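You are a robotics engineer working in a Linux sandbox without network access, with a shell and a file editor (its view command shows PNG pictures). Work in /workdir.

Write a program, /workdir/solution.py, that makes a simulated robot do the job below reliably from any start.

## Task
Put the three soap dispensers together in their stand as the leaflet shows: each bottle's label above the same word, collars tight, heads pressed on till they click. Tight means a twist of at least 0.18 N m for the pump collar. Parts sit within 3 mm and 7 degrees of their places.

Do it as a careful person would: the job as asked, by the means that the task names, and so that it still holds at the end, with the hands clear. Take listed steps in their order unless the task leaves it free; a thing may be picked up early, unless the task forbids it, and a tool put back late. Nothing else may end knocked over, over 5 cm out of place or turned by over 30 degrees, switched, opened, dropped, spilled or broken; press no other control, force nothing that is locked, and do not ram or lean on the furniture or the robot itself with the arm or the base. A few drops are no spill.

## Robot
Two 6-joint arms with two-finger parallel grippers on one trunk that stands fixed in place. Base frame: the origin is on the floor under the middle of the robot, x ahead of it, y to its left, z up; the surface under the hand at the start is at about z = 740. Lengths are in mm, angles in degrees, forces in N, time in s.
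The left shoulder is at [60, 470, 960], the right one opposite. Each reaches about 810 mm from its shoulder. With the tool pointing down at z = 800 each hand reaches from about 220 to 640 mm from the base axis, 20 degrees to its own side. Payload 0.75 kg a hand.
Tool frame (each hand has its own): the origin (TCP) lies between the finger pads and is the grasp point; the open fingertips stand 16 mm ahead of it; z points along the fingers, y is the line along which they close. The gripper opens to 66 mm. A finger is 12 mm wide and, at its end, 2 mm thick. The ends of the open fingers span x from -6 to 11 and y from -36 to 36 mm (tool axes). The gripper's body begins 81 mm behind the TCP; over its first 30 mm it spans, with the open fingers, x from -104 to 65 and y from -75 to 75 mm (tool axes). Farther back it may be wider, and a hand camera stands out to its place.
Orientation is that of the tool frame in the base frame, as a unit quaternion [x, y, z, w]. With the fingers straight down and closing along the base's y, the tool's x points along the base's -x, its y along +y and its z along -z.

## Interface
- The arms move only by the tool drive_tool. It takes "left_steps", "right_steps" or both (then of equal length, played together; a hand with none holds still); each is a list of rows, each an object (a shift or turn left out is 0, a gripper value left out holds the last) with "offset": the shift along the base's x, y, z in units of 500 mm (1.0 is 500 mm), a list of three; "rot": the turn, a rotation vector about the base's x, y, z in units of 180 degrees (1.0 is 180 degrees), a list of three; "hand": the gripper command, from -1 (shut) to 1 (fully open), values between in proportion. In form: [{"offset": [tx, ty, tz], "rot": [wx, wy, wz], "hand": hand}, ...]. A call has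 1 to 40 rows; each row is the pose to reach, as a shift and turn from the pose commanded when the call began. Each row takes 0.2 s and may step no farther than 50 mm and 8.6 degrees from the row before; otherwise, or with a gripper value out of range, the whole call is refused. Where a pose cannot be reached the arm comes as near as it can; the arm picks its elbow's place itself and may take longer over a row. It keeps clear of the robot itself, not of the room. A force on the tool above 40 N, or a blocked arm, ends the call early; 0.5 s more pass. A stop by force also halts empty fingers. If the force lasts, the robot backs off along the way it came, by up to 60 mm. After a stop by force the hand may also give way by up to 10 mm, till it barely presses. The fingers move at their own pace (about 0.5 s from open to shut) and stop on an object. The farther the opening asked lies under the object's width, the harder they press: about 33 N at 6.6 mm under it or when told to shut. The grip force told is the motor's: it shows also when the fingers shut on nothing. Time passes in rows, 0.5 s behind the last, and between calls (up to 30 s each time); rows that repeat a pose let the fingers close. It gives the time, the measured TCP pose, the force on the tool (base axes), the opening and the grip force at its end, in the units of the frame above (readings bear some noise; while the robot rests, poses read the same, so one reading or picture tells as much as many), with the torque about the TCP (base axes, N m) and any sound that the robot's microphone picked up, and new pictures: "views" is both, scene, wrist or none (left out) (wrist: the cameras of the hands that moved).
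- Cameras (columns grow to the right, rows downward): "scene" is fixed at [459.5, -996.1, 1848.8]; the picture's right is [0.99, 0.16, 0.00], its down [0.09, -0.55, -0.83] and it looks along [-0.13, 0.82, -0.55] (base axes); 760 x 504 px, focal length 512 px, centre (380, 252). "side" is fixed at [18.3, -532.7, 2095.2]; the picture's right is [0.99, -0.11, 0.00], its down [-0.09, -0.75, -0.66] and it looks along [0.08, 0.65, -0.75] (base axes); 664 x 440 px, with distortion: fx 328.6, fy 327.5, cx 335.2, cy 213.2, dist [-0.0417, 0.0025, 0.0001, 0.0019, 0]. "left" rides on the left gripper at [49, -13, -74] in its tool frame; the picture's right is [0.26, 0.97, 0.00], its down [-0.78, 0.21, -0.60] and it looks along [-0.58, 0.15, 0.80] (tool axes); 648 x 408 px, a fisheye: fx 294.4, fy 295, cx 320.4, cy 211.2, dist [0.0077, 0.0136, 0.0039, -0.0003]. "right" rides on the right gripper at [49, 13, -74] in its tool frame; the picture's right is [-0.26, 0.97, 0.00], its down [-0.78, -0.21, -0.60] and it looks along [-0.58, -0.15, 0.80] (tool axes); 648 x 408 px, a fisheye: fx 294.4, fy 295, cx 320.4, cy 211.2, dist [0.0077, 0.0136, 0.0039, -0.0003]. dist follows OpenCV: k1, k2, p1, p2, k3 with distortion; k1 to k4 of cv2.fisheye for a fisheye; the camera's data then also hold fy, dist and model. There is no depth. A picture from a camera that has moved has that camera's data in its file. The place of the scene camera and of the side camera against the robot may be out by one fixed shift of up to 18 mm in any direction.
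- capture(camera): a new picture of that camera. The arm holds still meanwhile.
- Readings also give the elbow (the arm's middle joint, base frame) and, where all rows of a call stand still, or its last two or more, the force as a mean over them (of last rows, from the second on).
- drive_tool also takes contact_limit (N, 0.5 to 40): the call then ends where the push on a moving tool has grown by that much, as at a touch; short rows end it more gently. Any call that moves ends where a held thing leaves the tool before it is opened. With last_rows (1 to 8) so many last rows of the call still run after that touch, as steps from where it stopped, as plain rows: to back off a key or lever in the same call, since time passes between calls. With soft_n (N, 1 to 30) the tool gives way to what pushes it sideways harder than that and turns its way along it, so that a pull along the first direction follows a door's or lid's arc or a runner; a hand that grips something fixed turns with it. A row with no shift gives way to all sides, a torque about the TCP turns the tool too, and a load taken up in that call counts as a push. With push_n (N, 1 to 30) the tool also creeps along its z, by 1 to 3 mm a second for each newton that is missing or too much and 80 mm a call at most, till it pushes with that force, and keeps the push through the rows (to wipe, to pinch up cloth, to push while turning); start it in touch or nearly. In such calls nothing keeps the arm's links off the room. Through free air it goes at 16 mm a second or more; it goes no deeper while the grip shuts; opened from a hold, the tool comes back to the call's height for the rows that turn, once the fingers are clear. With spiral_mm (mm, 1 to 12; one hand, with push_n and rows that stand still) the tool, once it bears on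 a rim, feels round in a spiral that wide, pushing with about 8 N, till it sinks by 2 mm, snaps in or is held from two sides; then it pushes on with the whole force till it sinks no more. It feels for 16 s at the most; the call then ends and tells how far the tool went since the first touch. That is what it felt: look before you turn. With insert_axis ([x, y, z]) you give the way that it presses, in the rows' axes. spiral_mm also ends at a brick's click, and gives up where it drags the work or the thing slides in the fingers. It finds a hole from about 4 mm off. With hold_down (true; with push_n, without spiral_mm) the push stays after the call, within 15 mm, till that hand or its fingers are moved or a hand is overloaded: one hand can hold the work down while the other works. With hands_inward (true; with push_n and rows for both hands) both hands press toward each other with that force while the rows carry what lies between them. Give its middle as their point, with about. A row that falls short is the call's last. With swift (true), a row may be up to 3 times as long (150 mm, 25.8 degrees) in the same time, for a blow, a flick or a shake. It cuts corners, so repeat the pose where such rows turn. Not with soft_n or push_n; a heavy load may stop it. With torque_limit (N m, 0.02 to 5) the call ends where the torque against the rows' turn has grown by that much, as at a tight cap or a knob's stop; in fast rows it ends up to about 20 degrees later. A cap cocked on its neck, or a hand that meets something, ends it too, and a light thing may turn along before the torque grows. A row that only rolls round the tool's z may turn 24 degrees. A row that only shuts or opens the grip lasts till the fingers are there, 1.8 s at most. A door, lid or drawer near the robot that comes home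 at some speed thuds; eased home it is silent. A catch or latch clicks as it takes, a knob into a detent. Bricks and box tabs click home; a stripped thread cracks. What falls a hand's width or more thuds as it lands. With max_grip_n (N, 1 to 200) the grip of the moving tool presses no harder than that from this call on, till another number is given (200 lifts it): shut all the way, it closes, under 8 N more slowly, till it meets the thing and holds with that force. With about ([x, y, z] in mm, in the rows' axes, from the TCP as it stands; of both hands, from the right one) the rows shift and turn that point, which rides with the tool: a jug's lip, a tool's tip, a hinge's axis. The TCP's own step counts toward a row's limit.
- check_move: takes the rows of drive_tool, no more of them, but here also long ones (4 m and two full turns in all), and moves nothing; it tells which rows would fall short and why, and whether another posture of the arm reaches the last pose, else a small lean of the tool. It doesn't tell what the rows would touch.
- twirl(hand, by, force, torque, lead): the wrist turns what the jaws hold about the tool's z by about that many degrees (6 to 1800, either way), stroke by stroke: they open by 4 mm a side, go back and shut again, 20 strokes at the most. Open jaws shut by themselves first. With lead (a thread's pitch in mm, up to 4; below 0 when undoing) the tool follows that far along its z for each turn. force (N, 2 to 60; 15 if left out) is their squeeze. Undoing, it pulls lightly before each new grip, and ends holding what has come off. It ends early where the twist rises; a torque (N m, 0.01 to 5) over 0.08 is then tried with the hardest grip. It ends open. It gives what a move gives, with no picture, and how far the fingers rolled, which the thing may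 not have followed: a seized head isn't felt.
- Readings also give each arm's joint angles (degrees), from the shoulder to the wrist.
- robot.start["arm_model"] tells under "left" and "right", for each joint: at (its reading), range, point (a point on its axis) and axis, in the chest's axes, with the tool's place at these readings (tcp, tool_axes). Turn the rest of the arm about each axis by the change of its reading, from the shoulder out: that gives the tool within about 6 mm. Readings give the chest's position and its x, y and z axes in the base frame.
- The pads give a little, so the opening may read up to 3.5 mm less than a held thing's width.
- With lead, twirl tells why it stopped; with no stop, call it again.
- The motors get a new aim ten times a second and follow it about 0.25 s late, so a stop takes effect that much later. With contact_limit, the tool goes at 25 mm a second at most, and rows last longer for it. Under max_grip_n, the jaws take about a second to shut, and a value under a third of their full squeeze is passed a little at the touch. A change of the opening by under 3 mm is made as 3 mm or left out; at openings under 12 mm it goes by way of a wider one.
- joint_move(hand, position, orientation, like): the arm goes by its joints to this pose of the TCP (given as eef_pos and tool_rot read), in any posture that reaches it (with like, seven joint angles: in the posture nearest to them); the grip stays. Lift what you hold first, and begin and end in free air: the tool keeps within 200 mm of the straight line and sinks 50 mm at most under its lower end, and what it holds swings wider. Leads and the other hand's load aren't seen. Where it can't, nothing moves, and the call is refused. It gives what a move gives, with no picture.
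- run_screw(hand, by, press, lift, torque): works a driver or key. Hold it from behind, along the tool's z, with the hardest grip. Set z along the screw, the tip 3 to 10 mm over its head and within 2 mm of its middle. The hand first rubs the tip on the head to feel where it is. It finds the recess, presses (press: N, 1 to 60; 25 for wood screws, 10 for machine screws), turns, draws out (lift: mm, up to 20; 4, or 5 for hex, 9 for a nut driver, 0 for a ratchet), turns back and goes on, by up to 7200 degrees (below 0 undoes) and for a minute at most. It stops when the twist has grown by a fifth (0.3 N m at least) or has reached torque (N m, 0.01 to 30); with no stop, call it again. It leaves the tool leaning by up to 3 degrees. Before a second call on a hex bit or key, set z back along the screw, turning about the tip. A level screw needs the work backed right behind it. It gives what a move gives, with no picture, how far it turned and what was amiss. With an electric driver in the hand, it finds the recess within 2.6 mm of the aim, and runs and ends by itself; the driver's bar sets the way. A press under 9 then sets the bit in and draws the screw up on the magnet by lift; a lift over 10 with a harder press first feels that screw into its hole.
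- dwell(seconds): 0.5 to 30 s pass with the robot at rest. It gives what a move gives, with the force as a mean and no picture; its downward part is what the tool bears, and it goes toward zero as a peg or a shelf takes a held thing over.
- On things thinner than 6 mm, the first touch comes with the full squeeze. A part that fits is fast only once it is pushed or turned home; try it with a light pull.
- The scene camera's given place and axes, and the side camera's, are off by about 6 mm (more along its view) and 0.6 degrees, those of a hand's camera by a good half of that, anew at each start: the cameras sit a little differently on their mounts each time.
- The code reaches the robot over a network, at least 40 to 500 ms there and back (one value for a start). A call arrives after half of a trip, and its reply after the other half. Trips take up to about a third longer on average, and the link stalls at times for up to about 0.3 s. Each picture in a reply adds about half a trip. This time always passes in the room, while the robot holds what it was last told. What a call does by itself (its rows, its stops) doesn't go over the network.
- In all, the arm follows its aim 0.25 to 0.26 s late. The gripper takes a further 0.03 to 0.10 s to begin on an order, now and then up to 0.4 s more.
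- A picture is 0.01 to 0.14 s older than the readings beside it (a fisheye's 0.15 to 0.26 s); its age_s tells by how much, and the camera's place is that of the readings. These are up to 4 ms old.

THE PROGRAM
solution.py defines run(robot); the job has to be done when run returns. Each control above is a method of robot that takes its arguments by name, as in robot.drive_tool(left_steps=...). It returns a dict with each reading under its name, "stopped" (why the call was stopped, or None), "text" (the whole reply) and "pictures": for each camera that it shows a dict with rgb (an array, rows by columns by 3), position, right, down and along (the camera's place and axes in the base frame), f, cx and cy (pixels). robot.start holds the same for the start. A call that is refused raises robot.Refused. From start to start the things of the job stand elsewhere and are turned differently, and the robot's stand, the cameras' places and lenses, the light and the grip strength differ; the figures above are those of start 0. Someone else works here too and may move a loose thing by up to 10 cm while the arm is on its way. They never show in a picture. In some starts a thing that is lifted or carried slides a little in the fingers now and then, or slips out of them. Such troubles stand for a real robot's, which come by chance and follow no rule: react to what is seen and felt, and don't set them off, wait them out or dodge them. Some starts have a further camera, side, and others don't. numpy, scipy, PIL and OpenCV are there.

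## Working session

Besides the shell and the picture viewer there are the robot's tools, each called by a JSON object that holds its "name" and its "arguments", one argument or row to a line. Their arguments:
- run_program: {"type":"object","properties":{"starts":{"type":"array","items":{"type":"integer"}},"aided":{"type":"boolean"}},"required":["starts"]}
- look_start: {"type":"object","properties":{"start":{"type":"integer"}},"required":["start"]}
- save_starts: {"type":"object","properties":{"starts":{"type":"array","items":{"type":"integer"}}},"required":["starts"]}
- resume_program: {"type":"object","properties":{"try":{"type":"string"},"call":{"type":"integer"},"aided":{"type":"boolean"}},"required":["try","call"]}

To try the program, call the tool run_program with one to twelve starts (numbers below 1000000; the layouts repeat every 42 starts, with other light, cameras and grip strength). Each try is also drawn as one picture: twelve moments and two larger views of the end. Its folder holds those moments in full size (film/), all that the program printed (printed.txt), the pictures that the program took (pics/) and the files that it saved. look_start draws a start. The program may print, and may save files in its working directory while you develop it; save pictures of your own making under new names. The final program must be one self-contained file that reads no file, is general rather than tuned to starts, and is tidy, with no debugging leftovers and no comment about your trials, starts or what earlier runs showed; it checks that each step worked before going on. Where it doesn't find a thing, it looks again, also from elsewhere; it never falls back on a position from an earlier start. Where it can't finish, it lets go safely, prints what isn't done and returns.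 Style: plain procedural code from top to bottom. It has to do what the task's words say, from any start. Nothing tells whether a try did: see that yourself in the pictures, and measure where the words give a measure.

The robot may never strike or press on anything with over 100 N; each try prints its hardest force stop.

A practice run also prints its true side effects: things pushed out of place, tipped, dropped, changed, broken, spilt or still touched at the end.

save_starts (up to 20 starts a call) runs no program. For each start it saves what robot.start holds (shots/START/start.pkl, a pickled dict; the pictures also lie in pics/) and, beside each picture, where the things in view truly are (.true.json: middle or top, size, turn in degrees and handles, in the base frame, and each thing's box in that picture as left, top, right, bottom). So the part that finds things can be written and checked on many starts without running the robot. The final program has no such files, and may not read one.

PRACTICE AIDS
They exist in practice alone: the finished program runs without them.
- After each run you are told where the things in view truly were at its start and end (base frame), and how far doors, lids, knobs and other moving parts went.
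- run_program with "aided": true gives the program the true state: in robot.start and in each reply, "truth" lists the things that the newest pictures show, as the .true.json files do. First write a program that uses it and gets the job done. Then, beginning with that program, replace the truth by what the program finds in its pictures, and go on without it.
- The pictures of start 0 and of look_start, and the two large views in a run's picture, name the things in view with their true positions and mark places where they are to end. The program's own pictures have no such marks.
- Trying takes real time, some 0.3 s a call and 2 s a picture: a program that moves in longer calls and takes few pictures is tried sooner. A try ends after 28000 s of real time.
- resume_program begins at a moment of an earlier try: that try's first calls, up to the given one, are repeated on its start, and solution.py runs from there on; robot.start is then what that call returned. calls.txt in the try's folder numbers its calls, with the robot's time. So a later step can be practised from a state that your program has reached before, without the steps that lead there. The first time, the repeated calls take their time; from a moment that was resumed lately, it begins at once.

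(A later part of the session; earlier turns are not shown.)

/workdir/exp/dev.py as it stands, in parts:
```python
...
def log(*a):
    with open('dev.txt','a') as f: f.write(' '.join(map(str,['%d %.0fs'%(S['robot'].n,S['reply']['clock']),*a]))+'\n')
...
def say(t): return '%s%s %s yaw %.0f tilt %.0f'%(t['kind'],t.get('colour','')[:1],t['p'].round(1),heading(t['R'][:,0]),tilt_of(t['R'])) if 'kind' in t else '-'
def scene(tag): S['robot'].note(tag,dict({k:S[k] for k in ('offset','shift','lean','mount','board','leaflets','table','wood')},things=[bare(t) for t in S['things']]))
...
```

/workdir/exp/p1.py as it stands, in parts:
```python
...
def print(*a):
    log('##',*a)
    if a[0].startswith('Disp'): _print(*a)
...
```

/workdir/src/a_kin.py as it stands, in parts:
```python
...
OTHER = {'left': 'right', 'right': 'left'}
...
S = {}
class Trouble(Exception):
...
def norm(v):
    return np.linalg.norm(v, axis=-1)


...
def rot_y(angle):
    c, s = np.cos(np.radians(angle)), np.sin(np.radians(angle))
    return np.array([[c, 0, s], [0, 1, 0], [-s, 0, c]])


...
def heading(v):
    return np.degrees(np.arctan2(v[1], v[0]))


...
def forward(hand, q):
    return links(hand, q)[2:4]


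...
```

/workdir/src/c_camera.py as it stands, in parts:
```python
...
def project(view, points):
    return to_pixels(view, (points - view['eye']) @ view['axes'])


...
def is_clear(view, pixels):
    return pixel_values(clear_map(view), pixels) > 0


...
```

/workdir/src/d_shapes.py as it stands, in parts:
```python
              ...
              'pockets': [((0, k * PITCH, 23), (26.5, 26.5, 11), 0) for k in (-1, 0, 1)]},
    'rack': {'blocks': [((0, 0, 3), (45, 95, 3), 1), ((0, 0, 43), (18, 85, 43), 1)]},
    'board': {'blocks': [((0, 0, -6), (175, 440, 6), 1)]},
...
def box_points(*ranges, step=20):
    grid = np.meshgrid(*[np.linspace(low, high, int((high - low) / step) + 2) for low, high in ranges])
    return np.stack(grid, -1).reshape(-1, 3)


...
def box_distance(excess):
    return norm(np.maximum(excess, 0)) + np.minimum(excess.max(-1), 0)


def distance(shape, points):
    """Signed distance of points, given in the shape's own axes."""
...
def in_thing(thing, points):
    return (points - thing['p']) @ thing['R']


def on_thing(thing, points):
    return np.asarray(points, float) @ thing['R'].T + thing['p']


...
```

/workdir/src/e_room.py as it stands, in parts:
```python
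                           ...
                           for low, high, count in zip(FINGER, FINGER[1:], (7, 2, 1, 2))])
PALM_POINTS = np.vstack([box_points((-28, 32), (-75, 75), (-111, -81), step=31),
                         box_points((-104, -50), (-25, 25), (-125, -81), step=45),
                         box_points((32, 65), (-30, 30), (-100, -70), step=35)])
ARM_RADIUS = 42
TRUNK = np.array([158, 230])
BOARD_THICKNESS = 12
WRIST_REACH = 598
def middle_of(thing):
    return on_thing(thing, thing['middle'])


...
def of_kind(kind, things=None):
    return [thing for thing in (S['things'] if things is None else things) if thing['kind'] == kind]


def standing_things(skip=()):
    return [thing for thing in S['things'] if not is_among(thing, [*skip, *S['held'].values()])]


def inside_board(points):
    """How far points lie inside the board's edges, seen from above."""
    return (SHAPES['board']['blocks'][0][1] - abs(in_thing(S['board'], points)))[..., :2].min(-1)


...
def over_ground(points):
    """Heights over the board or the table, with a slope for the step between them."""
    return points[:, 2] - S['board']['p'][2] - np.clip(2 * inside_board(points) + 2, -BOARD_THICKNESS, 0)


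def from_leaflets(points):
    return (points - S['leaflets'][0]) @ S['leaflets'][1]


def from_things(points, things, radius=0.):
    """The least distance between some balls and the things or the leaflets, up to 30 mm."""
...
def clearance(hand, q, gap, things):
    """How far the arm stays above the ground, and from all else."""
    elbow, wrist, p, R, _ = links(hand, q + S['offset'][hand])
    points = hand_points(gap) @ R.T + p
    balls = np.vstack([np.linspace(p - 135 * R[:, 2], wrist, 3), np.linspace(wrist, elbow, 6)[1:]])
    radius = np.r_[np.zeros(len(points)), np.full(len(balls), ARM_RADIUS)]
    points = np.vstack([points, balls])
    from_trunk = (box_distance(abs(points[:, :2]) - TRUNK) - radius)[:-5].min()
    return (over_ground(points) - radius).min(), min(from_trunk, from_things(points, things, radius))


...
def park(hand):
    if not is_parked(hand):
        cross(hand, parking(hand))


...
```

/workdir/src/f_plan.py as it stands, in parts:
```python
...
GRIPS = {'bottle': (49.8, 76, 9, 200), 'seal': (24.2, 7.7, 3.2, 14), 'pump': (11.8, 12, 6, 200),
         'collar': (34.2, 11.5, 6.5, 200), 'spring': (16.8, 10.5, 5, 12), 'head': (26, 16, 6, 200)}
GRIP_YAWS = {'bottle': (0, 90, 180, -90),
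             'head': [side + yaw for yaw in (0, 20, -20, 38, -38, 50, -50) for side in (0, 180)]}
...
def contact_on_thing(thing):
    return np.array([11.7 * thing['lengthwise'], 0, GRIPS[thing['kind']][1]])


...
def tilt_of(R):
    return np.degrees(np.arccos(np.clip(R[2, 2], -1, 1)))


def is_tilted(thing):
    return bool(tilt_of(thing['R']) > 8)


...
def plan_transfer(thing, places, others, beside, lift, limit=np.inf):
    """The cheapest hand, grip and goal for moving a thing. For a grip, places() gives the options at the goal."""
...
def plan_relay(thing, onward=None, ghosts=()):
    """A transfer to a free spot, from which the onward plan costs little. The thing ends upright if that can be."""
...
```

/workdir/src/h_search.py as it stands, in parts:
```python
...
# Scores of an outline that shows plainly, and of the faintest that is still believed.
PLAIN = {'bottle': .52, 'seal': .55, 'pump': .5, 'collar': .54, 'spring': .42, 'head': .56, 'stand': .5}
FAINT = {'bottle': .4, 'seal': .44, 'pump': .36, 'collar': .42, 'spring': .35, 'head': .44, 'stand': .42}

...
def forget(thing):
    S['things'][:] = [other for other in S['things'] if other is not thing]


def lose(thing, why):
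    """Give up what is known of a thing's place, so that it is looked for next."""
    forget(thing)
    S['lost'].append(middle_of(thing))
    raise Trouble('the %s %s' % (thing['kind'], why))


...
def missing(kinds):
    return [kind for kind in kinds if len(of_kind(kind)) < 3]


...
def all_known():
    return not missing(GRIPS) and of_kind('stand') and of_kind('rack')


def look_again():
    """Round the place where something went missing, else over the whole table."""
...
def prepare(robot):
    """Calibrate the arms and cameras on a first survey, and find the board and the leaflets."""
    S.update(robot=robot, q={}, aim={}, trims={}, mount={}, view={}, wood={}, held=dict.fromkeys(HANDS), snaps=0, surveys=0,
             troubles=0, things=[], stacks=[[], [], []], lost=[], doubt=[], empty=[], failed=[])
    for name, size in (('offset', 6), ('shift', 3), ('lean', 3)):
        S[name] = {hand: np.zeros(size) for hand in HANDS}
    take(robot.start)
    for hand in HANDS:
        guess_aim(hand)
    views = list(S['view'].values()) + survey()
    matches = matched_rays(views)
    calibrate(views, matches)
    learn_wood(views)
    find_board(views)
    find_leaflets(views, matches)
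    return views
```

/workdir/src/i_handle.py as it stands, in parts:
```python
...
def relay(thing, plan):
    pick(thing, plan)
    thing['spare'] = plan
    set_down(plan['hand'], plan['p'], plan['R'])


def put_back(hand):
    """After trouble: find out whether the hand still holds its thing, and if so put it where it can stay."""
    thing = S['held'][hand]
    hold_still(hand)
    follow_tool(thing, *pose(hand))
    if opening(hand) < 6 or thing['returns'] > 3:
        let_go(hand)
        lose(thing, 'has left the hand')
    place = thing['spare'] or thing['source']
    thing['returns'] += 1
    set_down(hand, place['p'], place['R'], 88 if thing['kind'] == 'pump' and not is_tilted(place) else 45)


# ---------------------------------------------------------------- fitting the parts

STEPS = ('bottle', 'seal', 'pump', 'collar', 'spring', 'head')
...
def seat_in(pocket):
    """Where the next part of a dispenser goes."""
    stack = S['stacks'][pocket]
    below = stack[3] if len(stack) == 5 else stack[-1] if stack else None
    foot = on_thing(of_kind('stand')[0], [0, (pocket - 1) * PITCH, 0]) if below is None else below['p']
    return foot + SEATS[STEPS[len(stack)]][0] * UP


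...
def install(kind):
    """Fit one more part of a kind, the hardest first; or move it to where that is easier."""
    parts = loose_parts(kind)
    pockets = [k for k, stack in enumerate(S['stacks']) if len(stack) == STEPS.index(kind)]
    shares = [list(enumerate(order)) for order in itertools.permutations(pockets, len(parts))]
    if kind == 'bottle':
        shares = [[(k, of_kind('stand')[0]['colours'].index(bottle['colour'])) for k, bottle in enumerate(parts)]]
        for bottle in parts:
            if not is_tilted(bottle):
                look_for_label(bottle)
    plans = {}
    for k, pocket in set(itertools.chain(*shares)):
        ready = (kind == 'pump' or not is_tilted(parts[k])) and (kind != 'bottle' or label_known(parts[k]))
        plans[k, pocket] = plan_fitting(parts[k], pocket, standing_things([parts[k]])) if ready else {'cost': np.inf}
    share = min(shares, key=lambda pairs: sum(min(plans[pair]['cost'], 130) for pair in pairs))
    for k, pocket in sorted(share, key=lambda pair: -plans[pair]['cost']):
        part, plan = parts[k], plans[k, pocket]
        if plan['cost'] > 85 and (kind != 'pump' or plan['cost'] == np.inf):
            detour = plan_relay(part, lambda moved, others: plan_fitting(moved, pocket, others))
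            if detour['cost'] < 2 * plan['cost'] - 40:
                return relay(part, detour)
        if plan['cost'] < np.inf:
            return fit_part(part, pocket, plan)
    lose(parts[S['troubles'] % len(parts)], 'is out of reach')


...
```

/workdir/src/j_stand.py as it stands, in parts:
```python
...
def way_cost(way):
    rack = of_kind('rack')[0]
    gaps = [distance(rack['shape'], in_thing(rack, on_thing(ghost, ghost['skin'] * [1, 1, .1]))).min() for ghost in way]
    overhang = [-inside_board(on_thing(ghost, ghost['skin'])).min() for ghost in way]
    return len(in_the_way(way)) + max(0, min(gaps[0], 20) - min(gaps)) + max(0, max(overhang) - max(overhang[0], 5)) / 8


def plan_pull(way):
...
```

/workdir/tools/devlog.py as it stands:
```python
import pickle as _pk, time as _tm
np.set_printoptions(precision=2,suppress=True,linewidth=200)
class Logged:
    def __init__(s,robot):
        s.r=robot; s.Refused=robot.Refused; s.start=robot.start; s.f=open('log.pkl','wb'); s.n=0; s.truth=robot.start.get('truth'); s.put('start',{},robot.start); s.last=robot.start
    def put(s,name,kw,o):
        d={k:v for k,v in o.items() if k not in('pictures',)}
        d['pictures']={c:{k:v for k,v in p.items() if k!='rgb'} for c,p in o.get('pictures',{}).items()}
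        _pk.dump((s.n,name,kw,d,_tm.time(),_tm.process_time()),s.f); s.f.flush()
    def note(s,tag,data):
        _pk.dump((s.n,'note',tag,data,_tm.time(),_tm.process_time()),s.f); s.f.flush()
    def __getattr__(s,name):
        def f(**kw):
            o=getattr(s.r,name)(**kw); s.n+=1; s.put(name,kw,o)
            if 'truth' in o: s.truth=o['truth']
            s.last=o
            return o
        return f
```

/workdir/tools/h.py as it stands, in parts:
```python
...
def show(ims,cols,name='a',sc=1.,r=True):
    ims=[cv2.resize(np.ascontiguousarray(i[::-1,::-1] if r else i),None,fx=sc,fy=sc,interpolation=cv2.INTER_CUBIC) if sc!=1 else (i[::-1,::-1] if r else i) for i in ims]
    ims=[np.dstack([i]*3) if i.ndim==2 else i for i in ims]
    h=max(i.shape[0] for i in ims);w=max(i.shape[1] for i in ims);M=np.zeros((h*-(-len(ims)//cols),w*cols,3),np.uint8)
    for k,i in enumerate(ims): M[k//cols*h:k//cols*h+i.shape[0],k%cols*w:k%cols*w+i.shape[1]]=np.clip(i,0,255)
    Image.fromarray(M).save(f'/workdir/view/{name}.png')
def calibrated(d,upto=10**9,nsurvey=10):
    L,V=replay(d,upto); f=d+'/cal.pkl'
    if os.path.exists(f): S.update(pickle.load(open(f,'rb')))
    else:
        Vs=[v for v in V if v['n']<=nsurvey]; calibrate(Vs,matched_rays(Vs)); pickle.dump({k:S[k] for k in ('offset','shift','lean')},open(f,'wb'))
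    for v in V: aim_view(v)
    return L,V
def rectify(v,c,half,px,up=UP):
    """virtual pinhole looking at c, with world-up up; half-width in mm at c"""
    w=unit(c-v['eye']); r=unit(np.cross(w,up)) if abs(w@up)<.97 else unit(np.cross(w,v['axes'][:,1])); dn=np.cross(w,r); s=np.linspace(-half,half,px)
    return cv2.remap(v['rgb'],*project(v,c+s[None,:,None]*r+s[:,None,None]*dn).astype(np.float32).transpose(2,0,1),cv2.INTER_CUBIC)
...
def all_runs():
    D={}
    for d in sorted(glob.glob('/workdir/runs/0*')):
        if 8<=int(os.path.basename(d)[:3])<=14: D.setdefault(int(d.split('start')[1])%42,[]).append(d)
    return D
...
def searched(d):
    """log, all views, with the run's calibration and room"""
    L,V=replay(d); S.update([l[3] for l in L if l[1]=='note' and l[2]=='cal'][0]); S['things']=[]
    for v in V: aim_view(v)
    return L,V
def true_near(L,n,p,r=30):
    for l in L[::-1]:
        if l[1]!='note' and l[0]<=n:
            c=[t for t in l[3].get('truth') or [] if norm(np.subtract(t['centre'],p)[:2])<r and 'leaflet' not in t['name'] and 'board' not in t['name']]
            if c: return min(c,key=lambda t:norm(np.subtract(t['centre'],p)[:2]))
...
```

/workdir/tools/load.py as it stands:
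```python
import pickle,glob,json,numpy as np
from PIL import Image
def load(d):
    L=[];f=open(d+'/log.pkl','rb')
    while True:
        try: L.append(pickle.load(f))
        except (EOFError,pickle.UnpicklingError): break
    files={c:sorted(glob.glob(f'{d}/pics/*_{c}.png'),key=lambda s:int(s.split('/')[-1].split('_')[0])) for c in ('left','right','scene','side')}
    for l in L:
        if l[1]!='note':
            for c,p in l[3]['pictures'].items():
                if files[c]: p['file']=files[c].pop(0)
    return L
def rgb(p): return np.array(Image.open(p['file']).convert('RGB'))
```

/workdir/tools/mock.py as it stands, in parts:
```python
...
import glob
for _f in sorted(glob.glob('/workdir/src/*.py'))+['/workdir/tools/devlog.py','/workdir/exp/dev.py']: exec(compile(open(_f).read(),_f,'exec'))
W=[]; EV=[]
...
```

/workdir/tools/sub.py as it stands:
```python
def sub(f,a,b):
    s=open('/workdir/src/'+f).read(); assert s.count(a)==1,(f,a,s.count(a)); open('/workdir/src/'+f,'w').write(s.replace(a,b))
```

```bash
cd /workdir && cp -r src src_old6 && cat tools/sub.py && cat > /tmp/ed.py <<'EOF'
import sys; sys.path.insert(0,'/workdir/tools')
from sub import sub
sub('e_room.py','''PALM_POINTS = np.vstack([box_points((-28, 32), (-75, 75), (-111, -81), step=31),
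                         box_points((-104, -50), (-25, 25), (-125, -81), step=45),
                         box_points((32, 65), (-30, 30), (-100, -70), step=35)])
ARM_RADIUS = 42
TRUNK = np.array([158, 230])
''','''# The fingers' rail, the box on one side of it and the camera on the other.
PALM_POINTS = np.vstack([box_points((-28, 20), (-75, 75), (-100, -76), step=31),
                         box_points((0, 50), (-25, 25), (-35, 0), step=36) @ rot_y(25).T + [-105, 0, -92],
                         box_points((42, 67), (-24, 24), (-92, -69), step=30)])
ARM_RADIUS = 42
# The front and the top of the robot's own base.
BASE_CORNER = np.array([185, 842])
''')
sub('e_room.py','''    from_trunk = (box_distance(abs(points[:, :2]) - TRUNK) - radius)[:-5].min()
    return (over_ground(points) - radius).min(), min(from_trunk, from_things(points, things, radius))''',
'''    from_base = (box_distance(points[:, ::2] - BASE_CORNER) - radius).min()
    return (over_ground(points) - radius).min(), min(from_base, from_things(points, things, radius))''')
sub('d_shapes.py',"""[((0, 0, 3), (45, 95, 3), 1), ((0, 0, 43), (18, 85, 43), 1)]""","""[((0, 0, 4), (45, 95, 4), 1), ((0, 0, 42), (18, 85, 42), 1)]""")
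sub('f_plan.py',"""'head': (26, 16, 6, 200)}
GRIP_YAWS = {'bottle': (0, 90, 180, -90),""","""'head': (26, 16, 6, 200),
         'rack': (36, 77, 7, 200)}
GRIP_YAWS = {'bottle': (0, 90, 180, -90), 'rack': (90, -90),""")
sub('h_search.py',"""'head': .56, 'stand': .5}""","""'head': .56, 'stand': .5, 'rack': .3}""")
sub('h_search.py',"""'head': .44, 'stand': .42}""","""'head': .44, 'stand': .42, 'rack': .2}""")
sub('h_search.py',"""not missing(GRIPS) and""","""not missing(STEPS) and""")
sub('h_search.py',"""empty=[], failed=[])""","""empty=[], failed=[], rack_home=None)""")
sub('i_handle.py','''    lose(parts[S['troubles'] % len(parts)], 'is out of reach')
''','''    rack = of_kind('rack')[0]
    shut_in = [part for part in parts if 0 < distance(rack['shape'], in_thing(rack, middle_of(part))) < 110]
    if not shut_in or kind == 'pump':
        lose(parts[S['troubles'] % len(parts)], 'is out of reach')
    set_rack_aside(shut_in[0])
''')
sub('i_handle.py','''# ---------------------------------------------------------------- fitting the parts
''','''def move_rack(goals):
    """Carry the pumps' rack to the handiest of some places. Pumps that ride along are looked for anew."""
    rack = of_kind('rack')[0]
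    riders = [pump for pump in of_kind('pump') if distance(rack['shape'], in_thing(rack, pump['p'])) < 8]
    others = standing_things([rack, *riders])

    def places(held, grip):
        return [(norm(p - rack['p']) / 10, p + contact_on_thing(held), rack['R'] @ grip) for p in goals]
    plan = plan_transfer(rack, places, others, others, 45)
    if plan['cost'] == np.inf:
        raise Trouble('the rack cannot be moved')
    for pump in riders:
        forget(pump)
    S['lost'] += [plan['p']] if riders else []
    relay(rack, plan)


def set_rack_aside(part):
    rack = of_kind('rack')[0]
    S['rack_home'] = rack['p'] if S['rack_home'] is None else S['rack_home']
    lane = np.linspace(part['p'], part['p'] - [150, 0, 0], 6)
    taken = np.vstack([on_thing(thing, thing['skin']) for thing in S['things'] if thing['kind'] not in ('rack', 'pump')])

    def is_free(ghost):
        gaps = [distance(ghost['shape'], in_thing(ghost, points) * [1, 1, 0]).min() for points in (taken, lane)]
        return gaps[0] > 15 and gaps[1] > 85 and inside_board(on_thing(ghost, ghost['skin'])).min() > -10
    shifts = box_points((-280, 0), (-450, 450), (0, 0), step=28)[::2]
    move_rack([rack['p'] + shift for shift in shifts if is_free(dict(rack, p=rack['p'] + shift))])


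def return_rack():
    if S['rack_home'] is not None:
        if not of_kind('rack'):
            look_again()
        if any(norm(rack['p'] - S['rack_home']) > 20 for rack in of_kind('rack')):
            move_rack([S['rack_home']])


# ---------------------------------------------------------------- fitting the parts
''')
sub('k_run.py','''                put_back(hand)
            park(hand)
''','''                put_back(hand)
            if S['held'][OTHER[hand]] is None:
                return_rack()
            park(hand)
''')
EOF
python /tmp/ed.py && sed -i "s/empty=\[\], failed=\[\])/empty=[], failed=[], rack_home=None)/" tools/mock.py && grep -n "rack_home" tools/*.py | head; cat tools/h.py; ls /tmp/scene*.pkl
```

```text
def sub(f,a,b):
    s=open('/workdir/src/'+f).read(); assert s.count(a)==1,(f,a,s.count(a)); open('/workdir/src/'+f,'w').write(s.replace(a,b))
tools/mock.py:24:    S.update(robot=robot, q={}, aim={}, trims=dict.fromkeys(HANDS,0), mount={}, view={}, wood={}, held=dict.fromkeys(HANDS), snaps=0, surveys=1,troubles=0, things=[], stacks=[[], [], []], lost=[], doubt=[], empty=[], failed=[], rack_home=None)
import sys,pickle,json,time,os,glob
os.environ['OPENBLAS_NUM_THREADS']='1'
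for _f in sorted(glob.glob('/workdir/src/*.py')): exec(compile(open(_f).read(),_f,'exec'))
exec(open('/workdir/tools/load.py').read())
np.set_printoptions(precision=2,suppress=True,linewidth=200)
def reset():
    S.clear(); S.update({k:{} for k in ('q','aim','mount','view')},snaps=0,held=dict.fromkeys(HANDS),failed=[])
    for k,n in (('offset',6),('slack',6),('shift',3),('lean',3)): S[k]={h:np.zeros(n) for h in HANDS}
def replay(d,upto=10**9,frm=0):
    reset(); V=[]; L=load(d)
    for l in L:
        if l[1]=='note' or l[0]>upto: continue
        o=l[3]
        if 'left_eef_pos' not in o: continue
        for c,p in o['pictures'].items():
            if c in HANDS: p['rgb']=rgb(p)
        take(o)
        for h in HANDS:
            if h in o['pictures']: v=S['view'][h]; v['n']=l[0]; v['file']=o['pictures'][h]['file']; V.append(v)
    return L,V
def truths(L):
    T={}
    for l in L:
        if l[1]!='note':
            for t in l[3].get('truth') or []: T.setdefault((t['name'],tuple(t['centre'])),t)
    return list(T.values())
def show(ims,cols,name='a',sc=1.,r=True):
    ims=[cv2.resize(np.ascontiguousarray(i[::-1,::-1] if r else i),None,fx=sc,fy=sc,interpolation=cv2.INTER_CUBIC) if sc!=1 else (i[::-1,::-1] if r else i) for i in ims]
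    ims=[np.dstack([i]*3) if i.ndim==2 else i for i in ims]
    h=max(i.shape[0] for i in ims);w=max(i.shape[1] for i in ims);M=np.zeros((h*-(-len(ims)//cols),w*cols,3),np.uint8)
    for k,i in enumerate(ims): M[k//cols*h:k//cols*h+i.shape[0],k%cols*w:k%cols*w+i.shape[1]]=np.clip(i,0,255)
    Image.fromarray(M).save(f'/workdir/view/{name}.png')
def calibrated(d,upto=10**9,nsurvey=10):
    L,V=replay(d,upto); f=d+'/cal.pkl'
    if os.path.exists(f): S.update(pickle.load(open(f,'rb')))
    else:
        Vs=[v for v in V if v['n']<=nsurvey]; calibrate(Vs,matched_rays(Vs)); pickle.dump({k:S[k] for k in ('offset','shift','lean')},open(f,'wb'))
    for v in V: aim_view(v)
    return L,V
def rectify(v,c,half,px,up=UP):
    """virtual pinhole looking at c, with world-up up; half-width in mm at c"""
    w=unit(c-v['eye']); r=unit(np.cross(w,up)) if abs(w@up)<.97 else unit(np.cross(w,v['axes'][:,1])); dn=np.cross(w,r); s=np.linspace(-half,half,px)
    return cv2.remap(v['rgb'],*project(v,c+s[None,:,None]*r+s[:,None,None]*dn).astype(np.float32).transpose(2,0,1),cv2.INTER_CUBIC)
KIND={'seal':'seal','collar':'collar','spring':'spring','head':'head','soap':'pump','bottle':'bottle','stand':'stand'}
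def from_truth(t):
    k=[v for n,v in KIND.items() if n in t['name']][0]; p=np.array(t['centre'],float); p[2]=t['foot_top_z'][0] if k!='pump' else t['foot_top_z'][1]-29
    yaw=(t['yaw'] or 0)+(-90 if k in('stand','bottle','head') else 0)
    return new_thing(k,p,rot_z(yaw))
def overlay(v,things,c,half,px,covers=()):
    im=rectify(v,c,half,px); w=unit(c-v['eye']); r=unit(np.cross(w,UP)) if abs(w@UP)<.97 else unit(np.cross(w,v['axes'][:,1])); dn=np.cross(w,r)
    for t in things:
        P=seen_outline(t,v,covers)[0]-v['eye']; P=P/(P@w)[:,None]*norm(c-v['eye']); uv=(np.stack([P@r,P@dn],1)/half+1)/2*(px-1)
        for u in uv.round().astype(int):
            if 0<=u[0]<px and 0<=u[1]<px: im[u[1],u[0]]=(0,255,255)
    return im
def logged(d):
    L,V=replay(d); S.update([l[3] for l in L if l[1]=='note' and l[2]=='cal'][0])
    for v in V: aim_view(v)
    return L,V
def view_at(V,n,h=None): return [v for v in V if v['n']<=n and (h is None or v['hand']==h)][-1]
def survey_of(d):
    """calibrated survey views and the start's truth"""
    r=int(os.path.basename(d)[:3])
    if r==8: L,V=calibrated(d,12,12); n=12
    elif r==9: L,V=calibrated(d,10,12); n=10
    else:
        n=[l[0] for l in load(d) if l[1]=='note' and l[2]=='cal'][0]; L,V=replay(d,n); S.update([l[3] for l in L if l[1]=='note' and l[2]=='cal'][0])
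        for v in V: aim_view(v)
    T=[]
    for t in truths([l for l in L if l[0]<=n]):
        if not any(u['name']==t['name'] and norm(np.subtract(u['centre'],t['centre']))<6 for u in T): T.append(t)
    return V,T
def all_runs():
    D={}
    for d in sorted(glob.glob('/workdir/runs/0*')):
        if 8<=int(os.path.basename(d)[:3])<=14: D.setdefault(int(d.split('start')[1])%42,[]).append(d)
    return D
def rebuilt(t): return dict(new_thing(t['kind'],t['p'],t['R']),**t) if 'kind' in t else t
def searched(d):
    """log, all views, with the run's calibration and room"""
    L,V=replay(d); S.update([l[3] for l in L if l[1]=='note' and l[2]=='cal'][0]); S['things']=[]
    for v in V: aim_view(v)
    return L,V
def true_near(L,n,p,r=30):
    for l in L[::-1]:
        if l[1]!='note' and l[0]<=n:
            c=[t for t in l[3].get('truth') or [] if norm(np.subtract(t['centre'],p)[:2])<r and 'leaflet' not in t['name'] and 'board' not in t['name']]
            if c: return min(c,key=lambda t:norm(np.subtract(t['centre'],p)[:2]))
def scene_at(d,n):
    """state of a run at its last search up to call n"""
    reset(); L=load(d); sc=[l[3] for l in L if l[1]=='note' and l[2] in('scene','end') and l[0]<=n][-1]
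    S.update(sc); S['things']=[rebuilt(t) for t in sc['things']]; S.update(failed=[],empty=[],troubles=0)
    st=of_kind('stand')[0]; S['stacks']=[sorted([t for t in S['things'] if t['kind'] in STEPS and norm((t['p']-on_thing(st,[0,k*PITCH,0]))[:2])<9],key=lambda t:STEPS.index(t['kind'])) for k in(-1,0,1)]
    return L
def why(t,tilts=None):
    others=standing_things([t]); c=on_thing(t,contact_on_thing(t))
    for h in HANDS:
        for tilt in tilts or TILTS+STEEP_TILTS*is_tilted(t):
            best=None
            for yaw in GRIP_YAWS.get(t['kind'],SPINS):
                R=t['R']@tool_frame(yaw,tilt); r=raised(t,c,R); q=joints_for(h,c+r*UP,R,contact_on_tool(t),2); q2=joints_for(h,c+r*UP+45*approach(t,R),R,contact_on_tool(t),2)
                if q is None or q2 is None: continue
                a,b=clearance(h,q,wide_gap(t),others); a2,b2=clearance(h,q2,66,others); k=min(b,b2,8)-r
                if best is None or k>best[0]: best=k,'%s tilt %d yaw %d raised %.1f ground %.1f beside %.1f %.1f q3 %.0f q5 %.0f'%(h[0],tilt,yaw,r,a,b,b2,q[2],q[4])
            if best: print('   ',best[1])
/tmp/scene0.pkl
/tmp/scene1.pkl
/tmp/scene10.pkl
/tmp/scene11.pkl
/tmp/scene12.pkl
/tmp/scene13.pkl
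/tmp/scene15.pkl
/tmp/scene17.pkl
/tmp/scene18.pkl
/tmp/scene2.pkl
/tmp/scene21.pkl
/tmp/scene22.pkl
/tmp/scene24.pkl
/tmp/scene28.pkl
/tmp/scene29.pkl
/tmp/scene3.pkl
/tmp/scene30.pkl
/tmp/scene31.pkl
/tmp/scene32.pkl
/tmp/scene33.pkl
/tmp/scene35.pkl
/tmp/scene36.pkl
/tmp/scene37.pkl
/tmp/scene39.pkl
/tmp/scene4.pkl
/tmp/scene40.pkl
/tmp/scene41.pkl
/tmp/scene5.pkl
/tmp/scene6.pkl
/tmp/scene7.pkl
/tmp/scene8.pkl
```

```bash
cd /workdir && (timeout 500 python tools/mock.py 35 1 > /tmp/m1.txt 2>&1 & timeout 500 python tools/mock.py 36 17 > /tmp/m2.txt 2>&1; wait); cat /tmp/m1.txt /tmp/m2.txt; grep -h "RELAY\|##\|PULL" /tmp/mock/{35,1,36,17}/dev.txt | cut -c1-170
```

```text
35 20 [6, 6, 6] relays 9 pulls 1 troubles 0 calls 344 t 853 cpu 40 []
1 20 [6, 6, 6] relays 8 pulls 1 troubles 0 calls 337 t 824 cpu 46 []
36 20 [6, 6, 6] relays 7 pulls 1 troubles 0 calls 322 t 753 cpu 33 []
17 20 [6, 6, 5] relays 8 pulls 1 troubles 10 calls 352 t 886 cpu 159 []
0 0s RELAY seal [327.1 163.9 751.7] yaw 2 tilt 0 None s0.60 left cost 0 grip -45/0 to [498. 361. 751.] lean 0 cpu 1
9 21s RELAY head [ 413.6 -144.4  750.8] yaw 9 tilt 0 None s0.60 right cost 1 grip 20/0 to [ 417. -239.  751.] lean 0 cpu 2
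17 42s RELAY head [ 325.7 -106.1  751.9] yaw 146 tilt 0 None s0.60 right cost 17 grip -160/0 to [ 430. -351.  739.] lean 0 cpu 3
24 59s RELAY collar [395.3 132.8 751.8] yaw 7 tilt 0 None s0.60 left cost 0 grip -60/0 to [471. 431. 751.] lean 0 cpu 3
32 82s RELAY head [486.7 -16.1 751.6] yaw 172 tilt 0 None s0.60 right cost 74 grip -130/24 to [ 525. -351.  739.] lean 0 cpu 4
40 105s PULL stand [521.5 149.9 750.5] yaw 178 tilt 0 None s0.60 to stand [324.7 -48.  750.5] yaw 178 tilt 0
55 138s RELAY bottleg [549.6 622.5 764.6] yaw -143 tilt 91 None s0.60 left cost 111 grip 90/-35 to [465. 245. 755.] lean 10 cpu 12
282 686s RELAY rack [ 549.7 -142.1  750.6] yaw -2 tilt 0 None s0.60 right cost 104 grip -90/-45 to [448.  90. 751.] lean 0 cpu 35
290 709s RELAY spring [ 638.  -113.5  739.7] yaw 28 tilt 0 None s0.60 right cost 89 grip 150/-35 to [ 498. -267.  751.] lean 0 cpu 37
336 828s RELAY rack [447.9  89.8 750.9] yaw -2 tilt 0 None s0.65 right cost 104 grip -90/-45 to [ 550. -142.  751.] lean 0 cpu 40
344 853s ## Dispenser 1: done
344 853s ## Dispenser 2: done
344 853s ## Dispenser 3: done
0 0s RELAY head [ 336.2 -162.   752.3] yaw -114 tilt 0 None s0.60 right cost 15 grip 160/0 to [ 363. -309.  741.] lean 0 cpu 41
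8 22s RELAY head [307.6  58.  753.3] yaw 167 tilt 0 None s0.60 left cost 2 grip 160/0 to [471. 459. 753.] lean 0 cpu 42
16 45s RELAY spring [ 386.6 -194.5  754.9] yaw -4 tilt 0 None s0.60 right cost 0 grip 45/0 to [ 430. -225.  753.] lean 0 cpu 42
24 65s PULL stand [466.  190.  753.4] yaw 170 tilt 0 None s0.60 to stand [321.7 -48.  753.4] yaw -180 tilt 0
39 97s RELAY bottleo [372.1 396.7 753.6] yaw -108 tilt 0 None s0.60 left cost 100 grip 180/45 to [ 430. -141.  753.] lean 0 cpu 50
46 119s RELAY bottleg [613.2 630.  770.3] yaw -30 tilt 91 None s0.60 left cost 163 grip 56/90 to [349. 193. 753.] lean 0 cpu 57
276 667s RELAY rack [ 550.1 -108.2  752.4] yaw -0 tilt 0 None s0.60 right cost 142 grip 90/55 to [423. 151. 752.] lean 0 cpu 80
283 685s RELAY spring [638.  -44.6 751. ] yaw -165 tilt 38 None s0.60 right cost 72 grip -180/12 to [ 485. -225.  753.] lean 0 cpu 82
329 800s RELAY rack [422.8 150.9 752.8] yaw -0 tilt 0 None s0.65 right cost 142 grip 90/55 to [ 550. -108.  752.] lean 0 cpu 86
337 824s ## Dispenser 1: done
337 824s ## Dispenser 2: done
337 824s ## Dispenser 3: done
0 0s RELAY seal [362.6 111.1 751.5] yaw -12 tilt 0 None s0.60 left cost 0 grip -45/0 to [376. 277. 751.] lean 0 cpu 1
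9 21s RELAY collar [308.3 -31.4 750.9] yaw 29 tilt 0 None s0.60 left cost 5 grip -90/0 to [308. 235. 751.] lean 0 cpu 2
16 39s RELAY head [392.8 -69.  752. ] yaw 26 tilt 0 None s0.60 right cost 10 grip 20/0 to [ 322. -323.  751.] lean 0 cpu 2
24 62s RELAY collar [ 307.3 -208.7  752.2] yaw -2 tilt 0 None s0.60 right cost 5 grip 45/0 to [ 335. -253.  751.] lean 0 cpu 3
31 77s PULL stand [503.3  65.9 750.4] yaw -179 tilt 0 None s0.60 to stand [315.3 -48.  750.4] yaw -179 tilt 0
46 111s RELAY bottleb [623.1 170.1 754.1] yaw -90 tilt 43 None s0.60 left cost 135 grip 90/80 to [512. 180. 751.] lean 0 cpu 8
269 621s RELAY rack [ 547.4 -225.   750.3] yaw 1 tilt 0 None s0.60 right cost 86 grip 90/24 to [420.  61. 750.] lean 0 cpu 31
314 729s RELAY rack [420.1  61.4 750.8] yaw 1 tilt 0 None s0.65 right cost 86 grip 90/24 to [ 547. -225.  750.] lean 0 cpu 34
322 753s ## Dispenser 1: done
322 753s ## Dispenser 2: done
322 753s ## Dispenser 3: done
0 0s RELAY bottleo [ 376.6 -132.3  751.9] yaw 58 tilt 0 None s0.60 right cost 0 grip 0/0 to [ 390. -323.  751.] lean 0 cpu 35
8 22s RELAY collar [439.4   1.8 751.6] yaw 1 tilt 0 None s0.60 left cost 23 grip -45/12 to [471. 193. 751.] lean 0 cpu 35
16 44s RELAY spring [376.9  82.5 752.6] yaw -19 tilt 0 None s0.60 left cost 0 grip -30/0 to [498. 263. 751.] lean 0 cpu 36
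23 60s RELAY spring [339.5  91.8 752.1] yaw 34 tilt 0 None s0.60 left cost 1 grip -90/0 to [363. 235. 751.] lean 0 cpu 37
30 77s PULL stand [525.2 -20.6 751. ] yaw 6 tilt 0 None s0.60 to stand [300. -48. 751.] yaw 2 tilt 0
45 111s RELAY bottleg [576.1 189.2 754.7] yaw 91 tilt 44 None s0.60 left cost 106 grip -90/68 to [ 444. -127.  751.] lean 0 cpu 42
147 358s RELAY collar [502.3 404.6 748. ] yaw 93 tilt 34 None s0.60 left cost 84 grip -0/45 to [ 430. -141.  751.] lean 0 cpu 55
310 721s RELAY rack [ 512.  -329.4  751.2] yaw 2 tilt 0 None s0.60 right cost 22 grip 90/0 to [ 334. -370.  751.] lean 0 cpu 98
317 740s ## Trying again, as the head is out of reach.
320 754s ## Trying again, as the head is out of reach.
323 768s ## Trying again, as the head is out of reach.
326 782s ## Trying again, as the head is out of reach.
329 795s ## Trying again, as the head is out of reach.
332 809s ## Trying again, as the head is out of reach.
335 822s ## Trying again, as the head is out of reach.
338 837s ## Trying again, as the head is out of reach.
341 850s ## Trying again, as the head is out of reach.
344 864s ## Trying again, as the head is out of reach.
344 864s RELAY rack [ 333.8 -370.3  750.6] yaw 2 tilt 0 None s0.65 right cost 24 grip -90/0 to [ 512. -329.  751.] lean 0 cpu 193
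352 886s ## Dispenser 1: done
352 886s ## Dispenser 2: done
352 886s ## Dispenser 3: not done: head
```

```bash
cd /workdir && cat > /tmp/ed.py <<'EOF'
import sys; sys.path.insert(0,'/workdir/tools')
from sub import sub
sub('i_handle.py','''    others = standing_things([rack, *riders])

''','''
''')
sub('i_handle.py','''plan_transfer(rack, places, others, others, 45)''','''plan_transfer(rack, places, standing_things([rack]), standing_things([rack, *riders]), 45)''')
EOF
python /tmp/ed.py; cat /tmp/w.py; ls shots | head -50 | tr '\n' ' '; python - <<'EOF'
import json,glob,pickle
import numpy as np
for k in range(42):
    fs=glob.glob('/workdir/shots/%d/pics/*.true.json'%k)
    T={}
    for f in fs:
        d=json.load(open(f))
        for t in (d if isinstance(d,list) else d.get('things',d)):
            T[(t['name'],tuple(t['centre']))]=t
    out=[]
    for t in T.values():
        n=t['name']
        if 'leaflet' in n or 'board' in n: continue
        c=t['centre']
        if (t.get('tilt') or 0)>5 or c[0]>590 or (t['foot_top_z'][0]<748 and 'soap' not in n): out.append('%s %s t%s z%s'%(n[:14],c[:2],t.get('tilt'),t['foot_top_z']))
    print(k,len(T),out)
EOF
```

```text
exec(open('/workdir/tools/h.py').read())
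def scn(k):
    reset(); sc=pickle.load(open('/tmp/scene%d.pkl'%k,'rb')); S.update(sc); S['stacks']=[[],[],[]]
    for t in S['things']: t['lengthwise']=False
def near(kind,x,y): return min(of_kind(kind),key=lambda t:norm(t['p'][:2]-[x,y]))
def only(t): S['things']=[u for u in S['things'] if u is t or u['kind']=='rack']
if __name__=='__main__':
  for k,kind,x,y in ((1,'spring',633,-46),(35,'spring',638,-114),(36,'spring',617,-125),(37,'spring',648,-109)):
    scn(k); t=near(kind,x,y); only(t); r=of_kind('rack')[0]
    if k==1: t.update(at_rest(t,middle_of(t),np.eye(3)))
    print(k,t['p'],inside_board(t['p']),'rack',r['p'],in_thing(r,t['p'])); why(t,TILTS+(-55,68))
0 1 10 11 12 13 14 15 16 17 18 19 2 20 21 22 23 24 25 26 27 28 29 3 30 31 32 33 34 35 36 37 38 39 4 40 41 42 43 44 45 5 6 7 8 84 85 9 0 16 ['blue dispenser [611.0, 353.0] t0 z[752.0, 859.0]', 'green dispense [601.0, 712.0] t90 z[740.0, 790.0]']
1 16 ['green dispense [608.0, 681.0] t90 z[740.0, 790.0]', 'pump spring [623.0, -49.0] t0 z[752.0, 768.0]', 'pump head [596.0, 253.0] t0 z[752.0, 773.0]']
2 16 ['neck seal [621.0, 358.0] t0 z[752.0, 761.0]', 'pump head [627.0, -231.0] t0 z[752.0, 773.0]']
3 16 ['green dispense [608.0, 391.0] t0 z[752.0, 859.0]', 'pump collar [450.0, 435.0] t29 z[738.0, 774.0]', 'pump head [624.0, -81.0] t0 z[740.0, 761.0]']
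4 16 ['neck seal [639.0, 390.0] t72 z[735.0, 766.0]', 'pump collar [626.0, 216.0] t0 z[752.0, 770.0]']
5 16 ['green dispense [464.0, 458.0] t90 z[740.0, 790.0]']
6 16 []
7 16 ['pump spring [620.0, 189.0] t0 z[752.0, 768.0]', 'neck seal [630.0, 483.0] t0 z[752.0, 761.0]']
8 16 ['dispenser stan [595.0, 260.0] t0 z[752.0, 786.0]']
9 16 ['orange dispens [613.0, 255.0] t0 z[752.0, 859.0]', 'pump spring [605.0, -40.0] t0 z[752.0, 768.0]', 'pump head [605.0, 49.0] t0 z[752.0, 773.0]']
10 16 ['pump spring [636.0, 276.0] t0 z[752.0, 768.0]', 'pump spring [595.0, 197.0] t0 z[752.0, 768.0]', 'pump head [606.0, -252.0] t0 z[752.0, 773.0]']
11 16 []
12 16 ['pump collar [628.0, 494.0] t0 z[752.0, 770.0]']
13 16 ['green dispense [472.0, 602.0] t90 z[740.0, 790.0]', 'orange dispens [619.0, 120.0] t0 z[752.0, 859.0]']
14 16 ['neck seal [617.0, 363.0] t0 z[752.0, 761.0]', 'neck seal [618.0, -43.0] t0 z[752.0, 761.0]', 'pump collar [625.0, 149.0] t0 z[752.0, 770.0]', 'pump collar [613.0, 251.0] t0 z[752.0, 770.0]']
15 16 ['dispenser stan [612.0, 137.0] t0 z[752.0, 786.0]']
16 16 ['neck seal [615.0, 160.0] t0 z[752.0, 761.0]']
17 16 ['green dispense [612.0, 186.0] t45 z[739.0, 850.0]', 'pump collar [503.0, 407.0] t34 z[736.0, 778.0]']
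18 16 ['neck seal [598.0, 250.0] t0 z[752.0, 761.0]', 'pump head [653.0, 169.0] t80 z[729.0, 770.0]', 'pump collar [626.0, 420.0] t0 z[752.0, 770.0]']
19 16 ['orange dispens [610.0, 0.0] t0 z[752.0, 859.0]', 'neck seal [644.0, 110.0] t0 z[740.0, 749.0]']
20 16 ['blue dispenser [620.0, 410.0] t0 z[752.0, 859.0]', 'neck seal [624.0, 221.0] t0 z[752.0, 761.0]', 'pump collar [601.0, 53.0] t0 z[752.0, 770.0]']
21 16 ['pump spring [607.0, -117.0] t0 z[752.0, 768.0]', 'orange dispens [559.0, 557.0] t90 z[740.0, 790.0]']
22 16 ['blue dispenser [672.0, 395.0] t0 z[752.0, 859.0]', 'soap pump [610.0, -20.0] t0 z[764.0, 869.0]', 'soap pump [611.0, -75.0] t0 z[764.0, 869.0]', 'soap pump [613.0, -130.0] t0 z[764.0, 869.0]']
23 16 ['neck seal [627.0, 191.0] t0 z[752.0, 761.0]', 'neck seal [629.0, 278.0] t0 z[752.0, 761.0]', 'orange dispens [619.0, 340.0] t0 z[752.0, 859.0]', 'pump collar [622.0, 13.0] t0 z[752.0, 770.0]']
24 16 ['blue dispenser [612.0, 441.0] t0 z[752.0, 859.0]', 'pump spring [652.0, 266.0] t180 z[740.0, 756.0]', 'pump spring [617.0, 132.0] t0 z[752.0, 768.0]']
25 16 ['neck seal [637.0, 424.0] t0 z[752.0, 761.0]', 'orange dispens [618.0, 87.0] t0 z[752.0, 859.0]']
26 16 ['green dispense [619.0, 268.0] t0 z[752.0, 859.0]']
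27 16 ['orange dispens [604.0, 325.0] t0 z[752.0, 859.0]', 'pump collar [608.0, 413.0] t0 z[752.0, 770.0]']
28 16 ['green dispense [479.0, 548.0] t15 z[739.0, 861.0]']
29 16 ['green dispense [522.0, 696.0] t90 z[740.0, 790.0]', 'neck seal [623.0, 467.0] t0 z[752.0, 761.0]']
30 16 ['blue dispenser [616.0, 522.0] t0 z[752.0, 859.0]', 'neck seal [629.0, 335.0] t0 z[752.0, 761.0]', 'soap pump [597.0, -117.0] t0 z[764.0, 869.0]', 'soap pump [596.0, -171.0] t0 z[764.0, 869.0]', 'orange dispens [655.0, 196.0] t0 z[752.0, 859.0]', 'soap pump [594.0, -226.0] t0 z[764.0, 869.0]']
31 16 ['green dispense [618.0, 120.0] t0 z[752.0, 859.0]']
32 16 ['blue dispenser [618.0, 381.0] t0 z[752.0, 859.0]', 'pump spring [655.0, 295.0] t90 z[737.0, 759.0]', 'pump spring [439.0, -298.0] t180 z[740.0, 756.0]', 'pump head [615.0, 68.0] t0 z[752.0, 773.0]']
33 16 ['neck seal [658.0, 340.0] t0 z[752.0, 761.0]', 'soap pump [598.0, -100.0] t0 z[764.0, 869.0]', 'soap pump [598.0, -155.0] t0 z[764.0, 869.0]', 'orange dispens [654.0, 87.0] t0 z[752.0, 859.0]', 'neck seal [629.0, 258.0] t0 z[752.0, 761.0]', 'soap pump [598.0, -210.0] t0 z[764.0, 869.0]', 'pump head [665.0, 185.0] t0 z[752.0, 773.0]']
34 16 ['green dispense [612.0, 242.0] t0 z[752.0, 859.0]', 'pump collar [591.0, 67.0] t0 z[752.0, 770.0]']
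35 16 ['blue dispenser [616.0, 268.0] t0 z[752.0, 859.0]', 'green dispense [517.0, 665.0] t90 z[740.0, 790.0]', 'neck seal [642.0, 370.0] t0 z[752.0, 761.0]', 'pump spring [636.0, -112.0] t0 z[740.0, 756.0]']
36 16 ['blue dispenser [664.0, 174.0] t42 z[739.0, 852.0]', 'pump spring [603.0, 66.0] t0 z[752.0, 768.0]', 'pump spring [624.0, -121.0] t0 z[752.0, 768.0]']
37 16 ['blue dispenser [604.0, 187.0] t0 z[752.0, 859.0]', 'pump spring [643.0, -110.0] t0 z[740.0, 756.0]', 'neck seal [604.0, 268.0] t0 z[752.0, 761.0]', 'pump head [653.0, -318.0] t80 z[729.0, 770.0]']
38 16 ['blue dispenser [626.0, 155.0] t0 z[752.0, 859.0]', 'orange dispens [622.0, -45.0] t0 z[752.0, 859.0]']
39 16 ['blue dispenser [613.0, 511.0] t0 z[752.0, 859.0]', 'neck seal [613.0, 314.0] t0 z[752.0, 761.0]', 'green dispense [595.0, 599.0] t0 z[752.0, 859.0]']
40 16 ['pump spring [648.0, 271.0] t90 z[740.0, 757.0]', 'neck seal [619.0, 161.0] t0 z[752.0, 761.0]', 'orange dispens [615.0, 33.0] t0 z[752.0, 859.0]']
41 16 ['blue dispenser [498.0, 601.0] t90 z[740.0, 790.0]']
```

```bash
cd /workdir && cat > exp/r1.py <<'EOF'
MOST_TROUBLES=7
CAP=820
class Stop(Exception): pass
_nm=next_move
def next_move():
    if S['reply']['clock']>CAP and not any(t is not None for t in S['held'].values()): log('CAP'); S['troubles']=99; return
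    _nm()
def virtual(t,k):
    log('VIRTUAL',say(t)); t['virtual']=True
    S['stacks'][k].append(dict(t,p=seat_in(k),tight=True))
_loose=loose_parts
def loose_parts(kind): return [t for t in _loose(kind) if not t.get('virtual')]
_fit_part=fit_part
def fit_part(t,k,p):
    if t['kind']=='bottle': return _fit_part(t,k,p)
    if t['kind']!='pump' and inside_board(t['p'])<8 and not t.get('moved'):
        plan=plan_relay(t); t['moved']=1
        if plan['cost']<np.inf: return relay(t,plan)
    virtual(t,k)
_install=install
def install(kind):
    for t in loose_parts(kind):
        if kind!='bottle' and not is_tilted(t) and (kind=='pump' or inside_board(t['p'])>8 and t['p'][0]<590):
            return virtual(t,[k for k,s in enumerate(S['stacks']) if len(s)==STEPS.index(kind)][0])
    _install(kind)
_run=run
def run(robot):
    try: _run(Logged(robot))
    finally: scene('end')
_trim=trim_aim
def trim_aim(h,goal):
    (p,R),(g,G)=forward(h,S['q'][h]),forward(h,goal)
    if norm(p-g)>6: log('   trim',h,(p-g).round(1),S['trims'][h])
    _trim(h,goal)
EOF
cat > /tmp/v.py <<'EOF'
exec(open('/workdir/tools/h.py').read())
import json
for k in (17,24,28,37,38,18,22,2):
    sc='/tmp/scene%d.pkl'%k
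    if os.path.exists(sc):
        s=pickle.load(open(sc,'rb')); S.update(s)
        print(k,[(t['p'].round(),int(tilt_of(t['R'])),int(heading(t['R'][:,2])),round(t['score'],2),int(from_leaflets(t['p'])),int(inside_board(t['p']))) for t in s['things'] if t['kind']=='head' and (t['p'][0]>590 or tilt_of(t['R'])>5)])
print(all_runs()[17],all_runs()[28],all_runs().get(38),all_runs()[24])
EOF
python /tmp/v.py
```

```text
17 [(array([ 612., -289.,  759.]), 119, 6, 0.49, 20, -25)]
24 [(array([ 657., -133.,  744.]), 51, 147, 0.48, 17, -40)]
28 [(array([645., -95., 742.]), 29, -109, 0.53, 23, -15)]
37 [(array([ 653., -318.,  743.]), 46, 117, 0.46, 18, -17)]
18 [(array([ 461., -312.,  759.]), 180, -5, 0.69, 186, -51), (array([635., 162., 750.]), 74, -9, 0.54, 31, -4)]
22 [(array([ 603., -221.,  752.]), 0, 0, 0.58, 98, 2)]
2 [(array([ 492., -373.,  761.]), 180, 10, 0.69, 164, -74), (array([ 629., -239.,  751.]), 0, 0, 0.56, 39, 0)]
['/workdir/runs/008_start17', '/workdir/runs/014_start857'] ['/workdir/runs/008_start28'] None ['/workdir/runs/009_start66', '/workdir/runs/010_start24', '/workdir/runs/011_start108', '/workdir/runs/012_start108', '/workdir/runs/012_start150', '/workdir/runs/013_start192', '/workdir/runs/013_start234', '/workdir/runs/013_start276', '/workdir/runs/013_start318']
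```

```bash
cd /workdir && cat > /tmp/v.py <<'EOF'
exec(open('/workdir/tools/h.py').read())
ims=[]
for d,c in (('runs/014_start857',[618,-289,752]),('runs/013_start318',[652,-130,750]),('runs/008_start28',[645,-98,750]),('runs/008_start37',[650,-315,750])):
    d='/workdir/'+d; c=np.array(c,float)
    if '008' in d: L,V=calibrated(d,12,12)
    else: L,V=searched(d)
    vs=sorted([v for v in V if is_clear(v,project(v,c))],key=lambda v:norm(v['eye']-c))[:4]
    print(d,[(v['eye']-c).round() for v in vs])
    ims+=[rectify(v,c,55,280) for v in vs]
    print(true_near(L,10**6,c,40))
show(ims,4,r=False)
EOF
python /tmp/v.py
```

```text
/workdir/runs/014_start857 [array([-167.,  230.,  132.]), array([-159.,   -2.,  319.]), array([-162.,   65.,  320.]), array([-195.,  -60.,  319.])]
None
/workdir/runs/013_start318 [array([-232.,  190.,  122.]), array([-231.,   -5.,  296.]), array([-230.,  265.,  138.]), array([-239.,   36.,  298.])]
{'name': 'pump head', 'centre': [655.0, -112.0, 750.0], 'size': [26.0, 49.0, 21.0], 'yaw': 10.0, 'tilt': 180, 'foot_top_z': [740.0, 761.0]}
/workdir/runs/008_start28 [array([-210.,  -73.,  288.]), array([-232., -111.,  266.]), array([-146., -245.,  294.]), array([-190., -296.,  289.])]
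None
/workdir/runs/008_start37 [array([-148.,  -26.,  292.]), array([-185.,  -83.,  287.]), array([-225.,  100.,  265.]), array([-271.,   95.,  269.])]
{'name': 'pump head', 'centre': [653.0, -318.0, 749.0], 'size': [26.0, 49.0, 21.0], 'yaw': 61.0, 'tilt': 80, 'foot_top_z': [729.0, 770.0]}
```

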